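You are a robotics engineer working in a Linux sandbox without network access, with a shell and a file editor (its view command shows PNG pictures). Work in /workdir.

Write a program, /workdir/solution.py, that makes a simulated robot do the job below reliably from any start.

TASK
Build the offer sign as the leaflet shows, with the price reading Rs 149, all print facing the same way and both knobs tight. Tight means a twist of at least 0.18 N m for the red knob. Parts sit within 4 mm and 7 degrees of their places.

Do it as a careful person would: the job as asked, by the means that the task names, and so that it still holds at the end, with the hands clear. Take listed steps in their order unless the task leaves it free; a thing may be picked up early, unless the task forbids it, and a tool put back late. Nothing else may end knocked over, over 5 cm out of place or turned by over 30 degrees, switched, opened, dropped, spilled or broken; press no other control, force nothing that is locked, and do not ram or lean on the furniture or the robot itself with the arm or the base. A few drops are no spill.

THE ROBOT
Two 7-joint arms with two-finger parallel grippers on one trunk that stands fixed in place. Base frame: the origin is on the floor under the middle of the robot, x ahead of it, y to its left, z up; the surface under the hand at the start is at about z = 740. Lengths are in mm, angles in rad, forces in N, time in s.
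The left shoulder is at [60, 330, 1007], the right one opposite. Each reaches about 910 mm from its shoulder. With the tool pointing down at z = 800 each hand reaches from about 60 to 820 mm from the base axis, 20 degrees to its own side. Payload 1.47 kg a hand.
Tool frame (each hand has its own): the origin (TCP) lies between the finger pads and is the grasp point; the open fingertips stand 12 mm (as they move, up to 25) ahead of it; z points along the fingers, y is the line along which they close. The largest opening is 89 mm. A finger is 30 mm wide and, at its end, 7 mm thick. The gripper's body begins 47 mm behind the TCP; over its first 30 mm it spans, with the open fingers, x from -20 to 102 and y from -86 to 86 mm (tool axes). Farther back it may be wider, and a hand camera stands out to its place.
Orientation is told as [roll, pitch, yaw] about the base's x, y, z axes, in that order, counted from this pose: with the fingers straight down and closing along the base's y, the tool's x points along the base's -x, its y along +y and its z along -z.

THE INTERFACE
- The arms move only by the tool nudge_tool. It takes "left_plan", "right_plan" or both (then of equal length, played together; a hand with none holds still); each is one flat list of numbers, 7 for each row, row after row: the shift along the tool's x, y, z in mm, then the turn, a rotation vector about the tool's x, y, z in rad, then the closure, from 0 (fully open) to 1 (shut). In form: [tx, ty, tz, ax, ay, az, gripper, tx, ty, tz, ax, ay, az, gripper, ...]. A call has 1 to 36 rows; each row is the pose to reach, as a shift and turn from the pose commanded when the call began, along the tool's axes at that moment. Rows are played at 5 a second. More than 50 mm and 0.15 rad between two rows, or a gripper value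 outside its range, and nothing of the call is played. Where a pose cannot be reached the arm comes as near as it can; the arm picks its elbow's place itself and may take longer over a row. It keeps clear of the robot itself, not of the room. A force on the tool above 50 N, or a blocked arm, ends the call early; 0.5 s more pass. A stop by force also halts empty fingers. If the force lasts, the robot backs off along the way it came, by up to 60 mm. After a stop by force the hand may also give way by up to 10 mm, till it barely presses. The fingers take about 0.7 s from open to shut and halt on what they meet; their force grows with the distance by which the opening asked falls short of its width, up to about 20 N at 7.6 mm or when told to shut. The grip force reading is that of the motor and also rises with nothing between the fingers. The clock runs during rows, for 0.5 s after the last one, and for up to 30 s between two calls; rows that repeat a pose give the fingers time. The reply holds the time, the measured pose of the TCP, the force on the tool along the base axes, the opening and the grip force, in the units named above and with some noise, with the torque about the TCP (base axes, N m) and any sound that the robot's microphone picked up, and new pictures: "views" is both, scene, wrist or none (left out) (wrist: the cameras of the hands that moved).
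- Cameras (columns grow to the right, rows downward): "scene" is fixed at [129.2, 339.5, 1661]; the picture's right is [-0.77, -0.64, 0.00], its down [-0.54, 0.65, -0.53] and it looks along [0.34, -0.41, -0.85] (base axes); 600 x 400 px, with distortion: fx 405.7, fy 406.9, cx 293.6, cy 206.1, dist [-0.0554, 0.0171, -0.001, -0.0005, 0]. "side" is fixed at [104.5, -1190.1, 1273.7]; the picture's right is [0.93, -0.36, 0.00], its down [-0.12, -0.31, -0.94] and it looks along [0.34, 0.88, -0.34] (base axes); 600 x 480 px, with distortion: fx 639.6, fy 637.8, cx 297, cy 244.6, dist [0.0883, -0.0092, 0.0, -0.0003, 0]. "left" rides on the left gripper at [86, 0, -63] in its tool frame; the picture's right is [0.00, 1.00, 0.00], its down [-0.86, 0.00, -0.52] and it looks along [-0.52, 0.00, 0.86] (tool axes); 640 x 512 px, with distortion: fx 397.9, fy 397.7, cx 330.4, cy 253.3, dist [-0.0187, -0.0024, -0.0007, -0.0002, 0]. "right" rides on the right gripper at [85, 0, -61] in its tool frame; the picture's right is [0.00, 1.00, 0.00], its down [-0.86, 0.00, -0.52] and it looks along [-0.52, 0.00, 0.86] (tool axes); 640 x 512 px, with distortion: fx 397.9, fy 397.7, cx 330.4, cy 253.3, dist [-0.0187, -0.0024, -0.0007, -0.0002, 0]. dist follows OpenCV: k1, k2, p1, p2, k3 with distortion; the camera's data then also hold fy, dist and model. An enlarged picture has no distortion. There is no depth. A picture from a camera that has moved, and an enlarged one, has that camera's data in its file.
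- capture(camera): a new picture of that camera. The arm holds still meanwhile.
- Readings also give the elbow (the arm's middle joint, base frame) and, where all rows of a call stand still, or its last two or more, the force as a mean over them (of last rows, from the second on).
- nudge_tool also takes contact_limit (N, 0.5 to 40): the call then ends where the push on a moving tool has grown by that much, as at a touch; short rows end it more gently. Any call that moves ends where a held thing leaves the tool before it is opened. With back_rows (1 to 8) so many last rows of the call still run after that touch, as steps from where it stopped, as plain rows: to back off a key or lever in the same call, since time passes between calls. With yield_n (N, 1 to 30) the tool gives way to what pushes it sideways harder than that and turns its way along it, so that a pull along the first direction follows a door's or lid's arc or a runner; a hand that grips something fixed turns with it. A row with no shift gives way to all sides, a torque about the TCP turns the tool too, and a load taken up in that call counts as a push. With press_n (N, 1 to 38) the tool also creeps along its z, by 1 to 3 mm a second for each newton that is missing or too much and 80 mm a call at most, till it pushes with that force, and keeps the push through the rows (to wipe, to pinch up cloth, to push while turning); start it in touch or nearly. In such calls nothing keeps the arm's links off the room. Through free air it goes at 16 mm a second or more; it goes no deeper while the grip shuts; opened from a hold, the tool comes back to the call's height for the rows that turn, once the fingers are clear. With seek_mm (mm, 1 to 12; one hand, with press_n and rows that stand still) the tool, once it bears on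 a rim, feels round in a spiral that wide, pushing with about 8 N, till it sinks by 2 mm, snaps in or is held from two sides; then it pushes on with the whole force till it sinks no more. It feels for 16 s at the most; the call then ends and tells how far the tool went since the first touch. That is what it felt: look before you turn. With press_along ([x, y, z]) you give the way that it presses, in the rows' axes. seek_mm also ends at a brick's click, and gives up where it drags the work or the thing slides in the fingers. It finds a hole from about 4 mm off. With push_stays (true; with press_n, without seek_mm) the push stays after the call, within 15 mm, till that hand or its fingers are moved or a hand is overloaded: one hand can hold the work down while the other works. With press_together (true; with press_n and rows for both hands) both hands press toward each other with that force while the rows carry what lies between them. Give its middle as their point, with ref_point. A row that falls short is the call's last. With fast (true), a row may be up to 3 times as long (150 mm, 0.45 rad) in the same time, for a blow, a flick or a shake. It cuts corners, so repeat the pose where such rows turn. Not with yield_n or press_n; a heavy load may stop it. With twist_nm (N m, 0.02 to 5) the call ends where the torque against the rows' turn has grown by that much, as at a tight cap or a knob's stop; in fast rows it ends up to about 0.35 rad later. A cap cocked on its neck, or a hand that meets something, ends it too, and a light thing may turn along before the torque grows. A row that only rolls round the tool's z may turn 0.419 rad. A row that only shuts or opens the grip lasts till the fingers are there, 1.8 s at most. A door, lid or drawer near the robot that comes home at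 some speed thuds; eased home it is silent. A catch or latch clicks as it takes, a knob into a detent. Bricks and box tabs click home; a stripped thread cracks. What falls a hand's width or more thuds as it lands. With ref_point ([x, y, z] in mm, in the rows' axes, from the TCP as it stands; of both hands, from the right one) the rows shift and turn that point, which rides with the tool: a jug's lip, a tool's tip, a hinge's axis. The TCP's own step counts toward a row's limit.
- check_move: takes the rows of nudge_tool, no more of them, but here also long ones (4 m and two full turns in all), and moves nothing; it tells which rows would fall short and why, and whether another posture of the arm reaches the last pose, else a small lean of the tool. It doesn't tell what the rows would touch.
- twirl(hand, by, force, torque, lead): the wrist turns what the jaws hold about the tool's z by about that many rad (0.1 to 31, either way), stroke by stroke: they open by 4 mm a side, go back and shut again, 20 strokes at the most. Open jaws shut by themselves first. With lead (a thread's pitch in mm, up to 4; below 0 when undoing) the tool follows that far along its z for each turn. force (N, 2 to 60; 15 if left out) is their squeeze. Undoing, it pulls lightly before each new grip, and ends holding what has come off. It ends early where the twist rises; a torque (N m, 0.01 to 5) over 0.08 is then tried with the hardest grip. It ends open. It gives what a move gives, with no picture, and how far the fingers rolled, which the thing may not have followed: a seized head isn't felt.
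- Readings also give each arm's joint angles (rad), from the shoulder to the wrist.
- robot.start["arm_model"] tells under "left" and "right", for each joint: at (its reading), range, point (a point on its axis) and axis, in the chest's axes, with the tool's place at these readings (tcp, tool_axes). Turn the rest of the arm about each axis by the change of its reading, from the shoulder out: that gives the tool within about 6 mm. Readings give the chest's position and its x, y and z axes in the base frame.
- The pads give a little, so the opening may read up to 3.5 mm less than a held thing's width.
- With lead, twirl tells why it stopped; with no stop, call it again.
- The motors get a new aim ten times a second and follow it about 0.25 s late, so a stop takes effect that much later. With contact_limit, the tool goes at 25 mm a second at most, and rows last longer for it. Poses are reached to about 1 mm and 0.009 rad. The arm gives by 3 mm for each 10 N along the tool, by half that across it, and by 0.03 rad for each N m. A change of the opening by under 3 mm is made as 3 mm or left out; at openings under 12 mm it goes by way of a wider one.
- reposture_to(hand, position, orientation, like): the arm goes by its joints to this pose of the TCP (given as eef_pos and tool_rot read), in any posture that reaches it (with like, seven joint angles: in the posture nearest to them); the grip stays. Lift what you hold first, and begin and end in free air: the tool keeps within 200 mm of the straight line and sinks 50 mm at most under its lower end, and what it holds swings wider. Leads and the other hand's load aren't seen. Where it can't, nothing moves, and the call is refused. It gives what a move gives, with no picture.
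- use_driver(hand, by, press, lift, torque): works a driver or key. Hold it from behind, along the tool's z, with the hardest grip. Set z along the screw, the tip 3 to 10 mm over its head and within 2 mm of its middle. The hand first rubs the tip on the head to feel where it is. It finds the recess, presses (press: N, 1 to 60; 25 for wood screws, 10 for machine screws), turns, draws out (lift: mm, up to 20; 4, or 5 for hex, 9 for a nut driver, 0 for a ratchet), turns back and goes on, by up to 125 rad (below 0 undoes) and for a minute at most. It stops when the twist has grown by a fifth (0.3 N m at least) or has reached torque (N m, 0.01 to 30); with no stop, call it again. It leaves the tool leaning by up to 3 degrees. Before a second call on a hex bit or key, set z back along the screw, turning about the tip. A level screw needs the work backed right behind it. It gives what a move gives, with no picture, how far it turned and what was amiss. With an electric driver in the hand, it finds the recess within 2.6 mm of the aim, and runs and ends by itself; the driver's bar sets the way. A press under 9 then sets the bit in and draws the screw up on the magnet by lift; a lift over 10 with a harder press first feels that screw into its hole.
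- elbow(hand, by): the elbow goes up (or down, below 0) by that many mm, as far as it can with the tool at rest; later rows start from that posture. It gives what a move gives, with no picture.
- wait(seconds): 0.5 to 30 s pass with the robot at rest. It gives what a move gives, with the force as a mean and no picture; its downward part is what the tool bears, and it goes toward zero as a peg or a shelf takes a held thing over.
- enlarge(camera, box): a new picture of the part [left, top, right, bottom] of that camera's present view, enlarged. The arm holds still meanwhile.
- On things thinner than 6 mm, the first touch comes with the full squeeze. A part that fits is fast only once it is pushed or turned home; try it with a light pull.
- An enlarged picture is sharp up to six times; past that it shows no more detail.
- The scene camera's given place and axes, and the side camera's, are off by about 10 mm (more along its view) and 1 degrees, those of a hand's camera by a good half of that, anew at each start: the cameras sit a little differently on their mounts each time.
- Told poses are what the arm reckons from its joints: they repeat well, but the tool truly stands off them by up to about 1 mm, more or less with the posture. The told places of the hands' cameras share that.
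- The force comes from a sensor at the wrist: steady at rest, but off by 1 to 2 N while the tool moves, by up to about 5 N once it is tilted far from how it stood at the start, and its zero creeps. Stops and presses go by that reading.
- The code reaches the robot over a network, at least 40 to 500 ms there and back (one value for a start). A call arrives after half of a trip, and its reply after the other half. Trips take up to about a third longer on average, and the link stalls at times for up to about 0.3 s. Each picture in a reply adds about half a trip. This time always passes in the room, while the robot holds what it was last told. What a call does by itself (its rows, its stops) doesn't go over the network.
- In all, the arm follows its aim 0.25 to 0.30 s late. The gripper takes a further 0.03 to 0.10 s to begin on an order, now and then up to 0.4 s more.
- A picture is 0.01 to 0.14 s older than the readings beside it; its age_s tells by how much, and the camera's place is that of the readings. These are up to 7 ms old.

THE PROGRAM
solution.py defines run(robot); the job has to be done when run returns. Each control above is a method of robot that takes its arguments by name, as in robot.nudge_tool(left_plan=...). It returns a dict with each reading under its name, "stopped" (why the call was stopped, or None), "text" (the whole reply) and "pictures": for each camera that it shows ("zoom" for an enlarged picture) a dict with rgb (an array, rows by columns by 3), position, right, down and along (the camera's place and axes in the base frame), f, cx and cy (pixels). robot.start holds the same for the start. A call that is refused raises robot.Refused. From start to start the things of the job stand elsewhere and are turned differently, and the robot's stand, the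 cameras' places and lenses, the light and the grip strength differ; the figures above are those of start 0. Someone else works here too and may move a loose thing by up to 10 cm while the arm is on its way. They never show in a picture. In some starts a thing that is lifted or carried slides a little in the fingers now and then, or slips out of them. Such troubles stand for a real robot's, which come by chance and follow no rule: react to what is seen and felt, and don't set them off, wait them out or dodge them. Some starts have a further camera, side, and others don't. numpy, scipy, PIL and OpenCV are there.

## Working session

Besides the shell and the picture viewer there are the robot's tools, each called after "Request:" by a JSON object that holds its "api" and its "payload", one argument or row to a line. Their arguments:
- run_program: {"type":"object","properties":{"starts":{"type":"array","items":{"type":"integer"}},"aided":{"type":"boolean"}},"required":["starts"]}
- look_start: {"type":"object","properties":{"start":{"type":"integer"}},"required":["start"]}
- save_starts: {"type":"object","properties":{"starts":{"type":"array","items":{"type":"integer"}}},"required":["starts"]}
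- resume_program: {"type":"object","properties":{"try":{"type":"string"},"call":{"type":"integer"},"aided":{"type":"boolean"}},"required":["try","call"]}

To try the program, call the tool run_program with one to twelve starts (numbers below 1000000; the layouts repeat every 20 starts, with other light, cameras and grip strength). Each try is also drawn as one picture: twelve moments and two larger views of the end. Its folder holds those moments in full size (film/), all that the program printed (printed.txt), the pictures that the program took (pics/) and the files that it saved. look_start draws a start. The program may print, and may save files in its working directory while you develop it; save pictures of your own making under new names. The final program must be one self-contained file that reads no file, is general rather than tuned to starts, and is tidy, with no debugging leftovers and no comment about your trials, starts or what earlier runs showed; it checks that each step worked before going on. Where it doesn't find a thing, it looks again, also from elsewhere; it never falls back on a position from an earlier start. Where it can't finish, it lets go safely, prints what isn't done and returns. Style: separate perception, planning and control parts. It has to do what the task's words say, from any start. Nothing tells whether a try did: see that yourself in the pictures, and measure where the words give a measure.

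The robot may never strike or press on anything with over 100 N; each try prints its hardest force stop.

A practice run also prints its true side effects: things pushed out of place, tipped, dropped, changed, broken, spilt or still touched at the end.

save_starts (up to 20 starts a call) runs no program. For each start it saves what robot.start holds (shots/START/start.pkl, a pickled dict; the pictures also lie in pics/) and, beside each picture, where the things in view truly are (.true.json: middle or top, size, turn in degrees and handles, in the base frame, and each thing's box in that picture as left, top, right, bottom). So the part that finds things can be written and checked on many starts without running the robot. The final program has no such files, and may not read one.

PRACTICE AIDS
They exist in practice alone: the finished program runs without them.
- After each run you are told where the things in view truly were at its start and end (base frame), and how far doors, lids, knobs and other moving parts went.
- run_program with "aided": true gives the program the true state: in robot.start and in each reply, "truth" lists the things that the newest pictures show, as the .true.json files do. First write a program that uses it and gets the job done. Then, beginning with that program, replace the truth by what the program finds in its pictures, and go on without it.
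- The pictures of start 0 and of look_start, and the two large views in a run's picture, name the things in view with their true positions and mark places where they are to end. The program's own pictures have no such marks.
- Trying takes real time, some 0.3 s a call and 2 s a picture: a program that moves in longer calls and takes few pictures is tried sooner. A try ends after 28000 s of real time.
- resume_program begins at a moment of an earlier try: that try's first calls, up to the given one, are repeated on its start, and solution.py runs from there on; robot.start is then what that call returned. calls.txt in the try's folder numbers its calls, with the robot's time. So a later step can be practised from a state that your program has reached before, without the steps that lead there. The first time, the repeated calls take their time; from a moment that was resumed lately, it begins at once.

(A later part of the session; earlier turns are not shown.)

View /tmp/a.png

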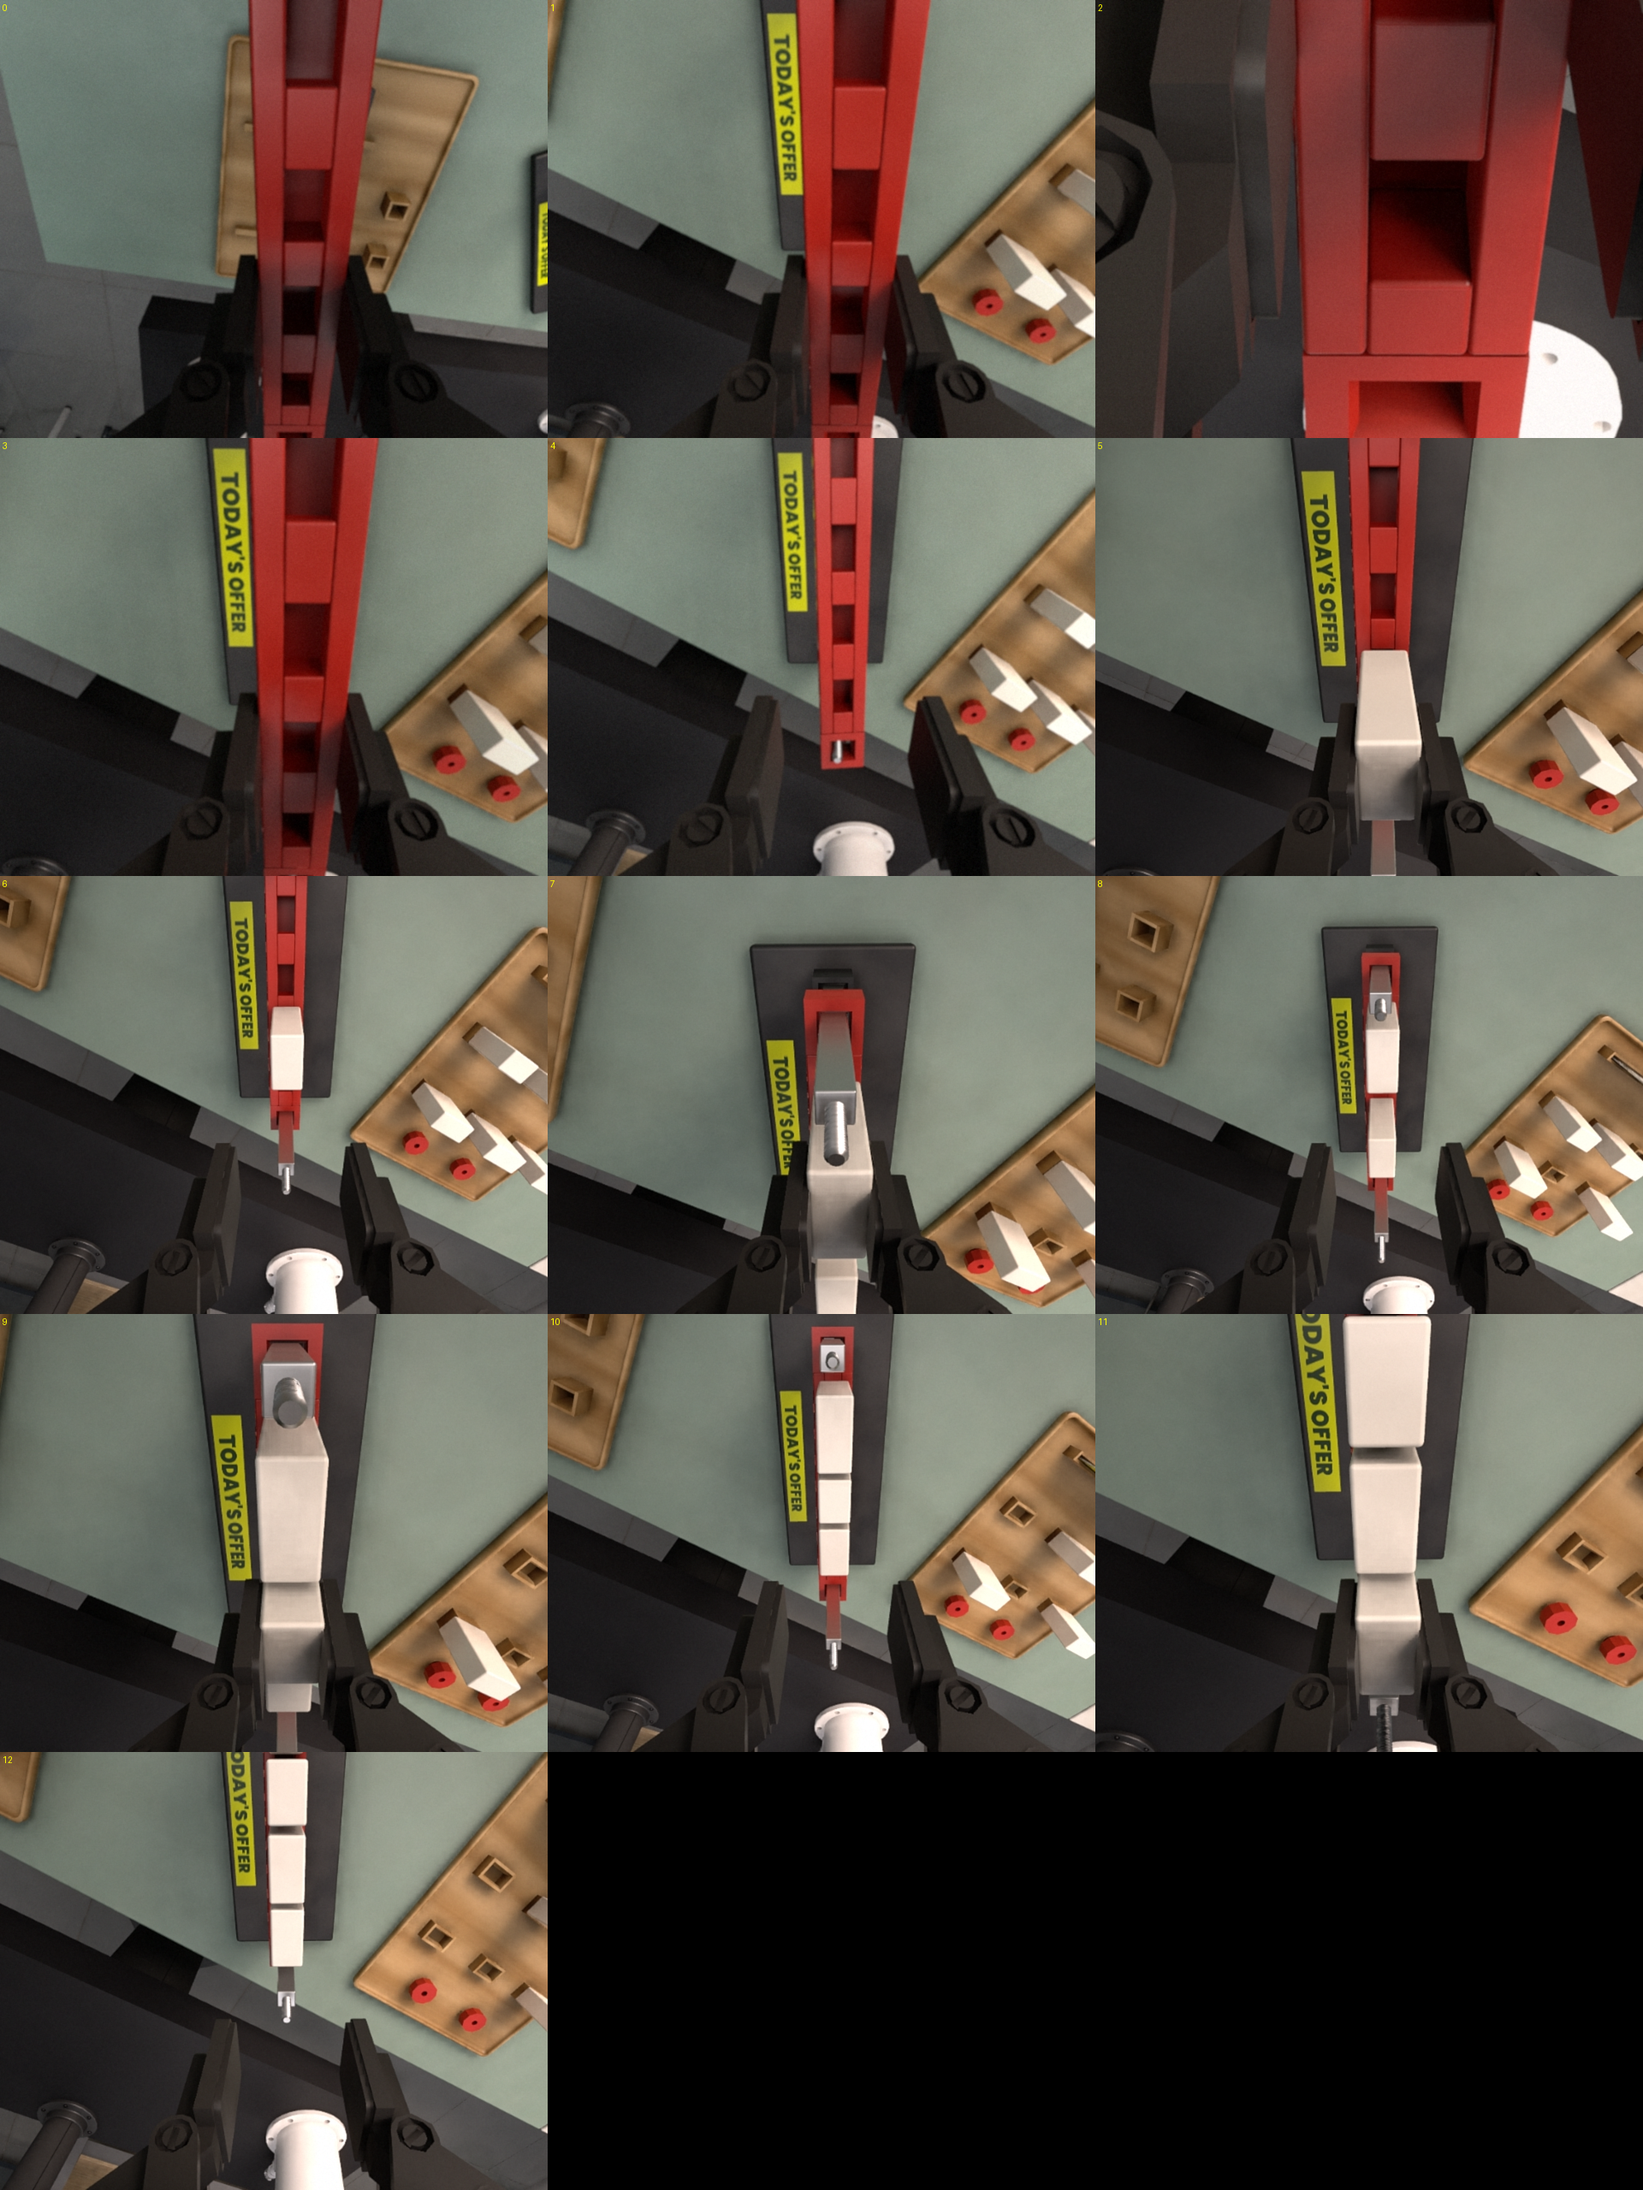

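```bash
cd /workdir; ls; ls dev src runs; cat src/a_geom.py
```

```text
dev
pics
runs
shots
solution.py
src
start0
dev:
__pycache__
fit0.py
lib0.py
lib1.py
meas1.py
meas2.py
meas3.py
meas4.py
meas5.py
mont.py

runs:
002_start0
003_start0
004_start0
005_start0
006_start0
007_start0
008_start0

src:
__pycache__
a_geom.py
import itertools
from dataclasses import dataclass, field

import cv2
import numpy as np
from scipy.spatial.transform import Rotation

# =============================================================================
# Geometry
# =============================================================================

EX, EY, EZ = np.eye(3)
TOOL_DOWN = np.diag([-1.0, 1.0, -1.0])


def unit(v):
    v = np.asarray(v, float)
    return v / np.maximum(np.linalg.norm(v, axis=-1, keepdims=True), 1e-12)


def turn(axis, degrees):
    return Rotation.from_rotvec(unit(axis) * np.radians(degrees)).as_matrix()


def pose(position=(0, 0, 0), rotation=np.eye(3)):
    T = np.eye(4)
    T[:3, :3], T[:3, 3] = rotation, position
    return T


def inverse(T):
    return pose(-T[:3, :3].T @ T[:3, 3], T[:3, :3].T)


def apply(T, points):
    return np.asarray(points, float) @ T[:3, :3].T + T[:3, 3]


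def shifted(T, by):
    return pose(T[:3, 3] + by, T[:3, :3])


def raised(T, height):
    return shifted(T, height * EZ)


def stepped(T, step):
    """T after a small shift and a turn about its own origin, both in its parent's axes."""
    return pose(T[:3, 3] + step[:3], Rotation.from_rotvec(step[3:]).as_matrix() @ T[:3, :3])


def difference(T, reference):
    """The step that takes reference to T."""
    spin = Rotation.from_matrix(T[:3, :3] @ reference[:3, :3].T).as_rotvec()
    return np.r_[T[:3, 3] - reference[:3, 3], spin]


def gap(A, B):
    """Distance in mm and angle in degrees between two poses."""
    step = difference(A, B)
    return np.linalg.norm(step[:3]), np.degrees(np.linalg.norm(step[3:]))


def heading(vector):
    return np.degrees(np.arctan2(vector[1], vector[0]))


def lean(T):
    """Angle in degrees between a pose's z axis and the vertical."""
    return np.degrees(np.arccos(np.clip(T[2, 2], -1, 1)))


def wrap(degrees):
    return (degrees + 180) % 360 - 180


class Shape:
    """A rigid thing as boxes that hide and collide, and edges that show in pictures."""

    def __init__(self):
        self.boxes = np.zeros((0, 2, 3))
        self.edges = np.zeros((0, 14))

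    def edge(self, a, b, normal, other=None, radius=0.0, dark=0):
        """An edge between two faces; dark tells that its left side is the darker one."""
        a, b = np.asarray(a, float), np.asarray(b, float)
        count = max(1, int(round(np.linalg.norm(b - a))))
        points = a + (np.arange(count)[:, None] + 0.5) / count * (b - a)
        rest = np.r_[unit(b - a), normal, normal if other is None else other, radius, dark]
        self.edges = np.vstack([self.edges, np.c_[points, np.tile(rest, (count, 1))]])

    def solid(self, low, high):
        self.boxes = np.concatenate([self.boxes, [[low, high]]])

    def box(self, low, high, radius=0.0):
        """A solid box with its twelve, possibly rounded, edges."""
        self.solid(low, high)
        ends = np.array([low, high], float) + [[radius], [-radius]]
        for k, i, j in ((0, 1, 2), (1, 2, 0), (2, 0, 1)):
            for side_i, side_j in itertools.product((0, 1), repeat=2):
                a, b = ends.copy()
                a[i] = b[i] = ends[side_i, i]
                a[j] = b[j] = ends[side_j, j]
                self.edge(a, b, np.eye(3)[i] * (2 * side_i - 1), np.eye(3)[j] * (2 * side_j - 1), radius)

    def block(self, length, width, bottom, top, radius=0.0, x=0.0):
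        self.box((x - length / 2, -width / 2, bottom), (x + length / 2, width / 2, top), radius)

    def outline(self, corners, normal, dark=0):
        """A closed line on a face, counterclockwise; dark is 1 round a dark patch, -1 round a light one."""
        for a, b in zip(corners, np.roll(corners, -1, axis=0)):
            self.edge(a, b, normal, dark=dark)

    def rectangle(self, x, y, z, length, width, up=1, dark=0):
        corners = [(x + i * length / 2, y + j * width / 2, z) for i, j in ((-1, -1), (1, -1), (1, 1), (-1, 1))]
        self.outline(corners[::up], up * EZ, dark)

    def circle(self, x, z, radius, up=1, dark=0):
        angles = np.linspace(0, 2 * np.pi, 24, endpoint=False)[::up]
        self.outline([(x + radius * np.cos(a), radius * np.sin(a), z) for a in angles], up * EZ, dark)

    def prism(self, sides, radius, bottom, top):
        """An upright regular prism with a corner on the x axis."""
        rays = [turn(EZ, 180 * k / sides) @ EX for k in range(2 * sides + 1)]
        for k in range(0, 2 * sides, 2):
            a, b, face = radius * rays[k], radius * rays[k + 2], rays[k + 1]
            self.edge(a + top * EZ, b + top * EZ, face, EZ)
            self.edge(a + bottom * EZ, b + bottom * EZ, face, -EZ)
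            self.edge(a + bottom * EZ, a + top * EZ, face, turn(EZ, -360 / sides) @ face)

    def rod(self, radius, bottom, top):
        """The two flanks of an upright cylinder."""
        for normal in (EX, EY, -EX, -EY):
            self.edge(bottom * EZ, top * EZ, normal, np.cross(EZ, normal), -radius)

    @property
    def corners(self):
        picks = np.array(list(itertools.product((0, 1), repeat=3)))
        return self.boxes[:, picks, [0, 1, 2]].reshape(-1, 3)

    @property
    def middle(self):
        return (self.boxes.min(axis=(0, 1)) + self.boxes.max(axis=(0, 1))) / 2


def hidden(points, eye, boxes, shrink):
    """Which of the points the boxes hide from the eye."""
    low, high = boxes[:, 0] + shrink, boxes[:, 1] - shrink
    rays = points - eye
    slope = 1 / np.where(np.abs(rays) < 1e-9, 1e-9, rays)[:, None]
    near, far = (low - eye) * slope, (high - eye) * slope
    enter, leave = np.minimum(near, far).max(axis=2), np.maximum(near, far).min(axis=2)
    return ((enter < leave) & (enter < 1) & (leave > 0)).any(axis=1)
```

```bash
cd /workdir; cat dev/lib0.py dev/lib1.py; cat solution.py; cat dev/mont.py
```

```text
import numpy as np, pickle, time, os, sys
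from scipy.spatial.transform import Rotation as Rot
R0=np.diag([-1.,1,-1])
def rpy2R(r): return Rot.from_euler('xyz',r).as_matrix()@R0
def R2rpy(R): return Rot.from_matrix(R@R0).as_euler('xyz')
def Rz(a): return Rot.from_euler('z',a,degrees=True).as_matrix()
def Ry(a): return Rot.from_euler('y',a,degrees=True).as_matrix()
def Rx(a): return Rot.from_euler('x',a,degrees=True).as_matrix()
def down(yaw,pitch=0): return Rz(yaw)@Ry(pitch)@R0
class Bot:
    def __init__(s,robot):
        s.r=robot; s.last=dict(robot.start); s.g={'left':0.,'right':0.}; s.log=[]
    def up(s,r,show=False):
        s.last.update(r)
        if show: print(r['text'])
        return r
    def pose(s,h): return np.array(s.last[h+'_eef_pos']),rpy2R(s.last[h+'_tool_rot'])
    def rows(s,h,p,R,g=None,step=45,astep=0.14,hold=0):
        p0,Ra=s.pose(h)
        if g is not None: s.g[h]=g
        d=Ra.T@(np.array(p,float)-p0); w=Rot.from_matrix(Ra.T@R).as_rotvec()
        n=int(max(1,np.ceil(np.linalg.norm(d)/step),np.ceil(np.linalg.norm(w)/astep)))
        rows=[list(d*(i+1)/n)+list(w*(i+1)/n)+[s.g[h]] for i in range(n)]
        rows+= [rows[-1]]*hold
        return [float(v) for r in rows for v in r]
    def move(s,h,p,R=None,g=None,step=45,hold=0,show=False,**k):
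        if R is None: R=s.pose(h)[1]
        t=time.time()
        r=s.up(s.r.nudge_tool(**{h+'_plan':s.rows(h,p,R,g,step,hold=hold)},**k),show)
        pp,RR=s.pose(h)
        print(f"move {h} {np.round(p,1)} err {np.round(pp-p,1)} {np.round(Rot.from_matrix(RR@R.T).as_rotvec(),3)} F {r[h+'_wrist_force']} w {r[h+'_gripper_width']} q {r[h+'_joint angles']} stop {r['stopped']} clock {r['clock']} real {time.time()-t:.1f}")
        return r
    def cap(s,cam,tag=''):
        r=s.r.capture(camera=cam); s.log.append((tag,cam,r,dict(s.last))); return r
    def zoom(s,cam,box,tag=''):
        r=s.r.enlarge(camera=cam,box=[int(v) for v in box]); s.log.append((tag,cam,r,dict(s.last))); return r
    def save(s,name='log.pkl'): pickle.dump(s.log,open(name,'wb'))
CAMP=np.array([86,0,-62.]); CAMA=np.array([-0.517,0,0.856])
def look(target,yaw,elev,dist):
    """tool pose whose camera looks at target, heading yaw, elev below the horizon"""
    R=down(yaw,elev-58.9)
    return np.array(target,float)-R@(CAMP+dist*CAMA),R
def camof(b,h):
    p,R=b.pose(h)
    C=np.array([[0,1,0],[-0.856,0,-0.517],[-0.517,0,0.856]])
    return p+R@CAMP, C@R.T
def zoom_at(b,h,P,size,tag=''):
    c,M=camof(b,h); v=M@(np.array(P,float)-c)
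    u=330.4+397.9*v[0]/v[2]; w=253.3+397.9*v[1]/v[2]; hw=397.9*size/2/v[2]; hh=hw*0.8
    box=[max(0,u-hw),max(0,w-hh),min(640,u+hw),min(512,w+hh)]
    r=b.zoom(h,box,tag); print('zoom',len(b.log),tag,np.round(box),r['text']); return r
import sys; sys.path.insert(0,'/workdir/src')
from lib0 import *
from a_geom import pose,inverse,apply,turn,EX,EY,EZ,raised,shifted,difference
def tip(w): return np.sqrt(55**2-(w/2-9)**2)-29.7
class Bot2(Bot):
    def __init__(s,robot):
        super().__init__(robot); s.cmd={h:s.T(h) for h in ('left','right')}
        for h in s.g: s.g[h]=0. if s.last[h+'_gripper_width']>85 else (1. if s.last[h+'_gripper_force']>5 else 1-s.last[h+'_gripper_width']/88.7)
    def T(s,h): return pose(*s.pose(h))
    def go(s,h,*Ts,w=None,step=45,astep=0.14,hold=0,show=False,quiet=False,**k):
        if w is not None: s.g[h]=float(np.clip(1-w/88.7,0,1))
        rows=[]; A=s.cmd[h]; Ci=inverse(A)
        if not Ts: Ts=[A]
        for B in Ts:
            d=difference(B,A); n=int(max(1,np.ceil(np.linalg.norm(d[:3])/step),np.ceil(np.linalg.norm(d[3:])/astep)))
            for i in range(1,n+1):
                P=Ci@pose(A[:3,3]+d[:3]*i/n,Rot.from_rotvec(d[3:]*i/n).as_matrix()@A[:3,:3])
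                rows.append(list(P[:3,3])+list(Rot.from_matrix(P[:3,:3]).as_rotvec())+[s.g[h]])
            A=B
        rows+=[rows[-1]]*hold
        t=time.time(); r=s.up(s.r.nudge_tool(**{h+'_plan':[float(v) for x in rows for v in x]},**k),show)
        s.cmd[h]=s.T(h) if r['stopped'] or 'press_n' in k else A
        s.rep(h,A,r,t); return r
    def rep(s,h,A,r,t):
        e=difference(s.T(h),A)
        std=('clock','left_','right_','chest','stopped','text','pictures','truth','left joints','right joints')
        ex=[l for l in r['text'].split('\n') if not l.startswith(std) or l.startswith('stopped')]
        print(f"{h[0]} {np.round(A[:3,3],1)} e {np.round(e[:3],1)} {np.round(e[3:],3)} F {r[h+'_wrist_force']} M {r[h+'_wrist_torque']} w {r[h+'_gripper_width']} {r[h+'_gripper_force']} q7 {r[h+'_joint angles'][6]} t {r['clock']}/{time.time()-t:.1f}", ex or '')
def D(p,yaw,pitch=0): return pose(p,down(yaw,pitch))
def settle(b,h,T,tol=0.35,n=5):
    for i in range(n):
        e=difference(b.T(h),T)
        if np.linalg.norm(e[:3])<tol and np.linalg.norm(e[3:])<0.004: break
        k=1 if i==0 else 0.6
        b.go(h,pose(b.cmd[h][:3,3]-k*e[:3],Rot.from_rotvec(-k*e[3:]).as_matrix()@b.cmd[h][:3,:3]))
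    b.cmd[h]=T.copy()
def LK(*a): return pose(*look(*a))
import os,sys
sys.path.insert(0,'/workdir/dev')
from lib1 import *
np.set_printoptions(suppress=True)
def run(robot):
    b=Bot2(robot)
    b.go('right',D([400,-330,1050],-90))
    h='left'
    F=pose([440.07,-48.28,740.16],turn(EZ,-147.13))
    Bl=pose([437.3,249.4,755.0],turn(EZ,2.9))
    G=D([0,0,12+tip(10)],180)
    b.go(h,raised(Bl@G,200),w=30); b.go(h,raised(Bl@G,8)); settle(b,h,raised(Bl@G,8)); b.go(h,Bl@G,contact_limit=5)
    b.go(h,w=0,hold=2); b.go(h,raised(Bl@G,220),hold=2); b.cap(h,'a')
    P=F@pose([0,0,147])@G
    b.go(h,raised(P,70),raised(P,24),hold=1); settle(b,h,raised(P,24)); b.cap(h,'a')
    b.go('right',LK([439,-47,890],-50,25,300))
    zoom_at(b,'right',apply(F,[100,0,165]),70,'a'); zoom_at(b,'right',apply(F,[-100,0,165]),70,'a');b.cap('right','a')
    b.go(h,raised(P,-2),contact_limit=5,step=4); b.cap('right','a')
    b.go(h,w=30,hold=2); b.go(h,raised(P,100)); b.cap(h,'a')
    b.go(h,D([400,300,1050],120))
    h='right'
    K=pose([367.3,-276.45,745.7],turn(EZ,-90)); G=D([0,0,7+tip(27)],0)
    b.go(h,raised(K@G,250),w=45); b.go(h,raised(K@G,20)); settle(b,h,raised(K@G,20)); b.go(h,K@G,contact_limit=5)
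    b.go(h,w=0,hold=2); b.go(h,raised(K@G,220),hold=2); b.cap(h,'a')
    F=pose([439.2,-47.6,739.8],turn(EZ,-147.1))
    P=F@pose([100,0,168])@G
    b.go(h,raised(P,40),raised(P,4),hold=1); settle(b,h,raised(P,4)); b.cap(h,'a')
    b.go('left',LK(apply(F,[100,0,168]),-30+360-70,20,230))
    zoom_at(b,'left',apply(F,[100,0,170]),70,'a');b.cap('left','a')
    b.save()
import sys,pickle,numpy as np
from PIL import Image,ImageDraw
def mont(ims,out,cols=3,W=640,H=512,labels=None):
    rows=(len(ims)+cols-1)//cols
    M=Image.new('RGB',(W*cols,H*rows))
    for i,im in enumerate(ims):
        if not isinstance(im,Image.Image): im=Image.fromarray(np.ascontiguousarray(im))
        im=im.copy(); im.thumbnail((W,H))
        if labels: ImageDraw.Draw(im).text((3,3),str(labels[i]),fill=(255,255,0))
        M.paste(im,((i%cols)*W,(i//cols)*H))
    M.save(out)
def pic(e): return list(e[2]['pictures'].values())[0]
if __name__=='__main__':
    L=pickle.load(open(sys.argv[1],'rb')); tags=sys.argv[2].split(',')
    idx=[i for i,e in enumerate(L) if e[0] in tags]
    rot=len(sys.argv)>4
    mont([pic(L[i])['rgb'][::-1,::-1] if rot else pic(L[i])['rgb'] for i in idx],sys.argv[3],labels=idx)
```

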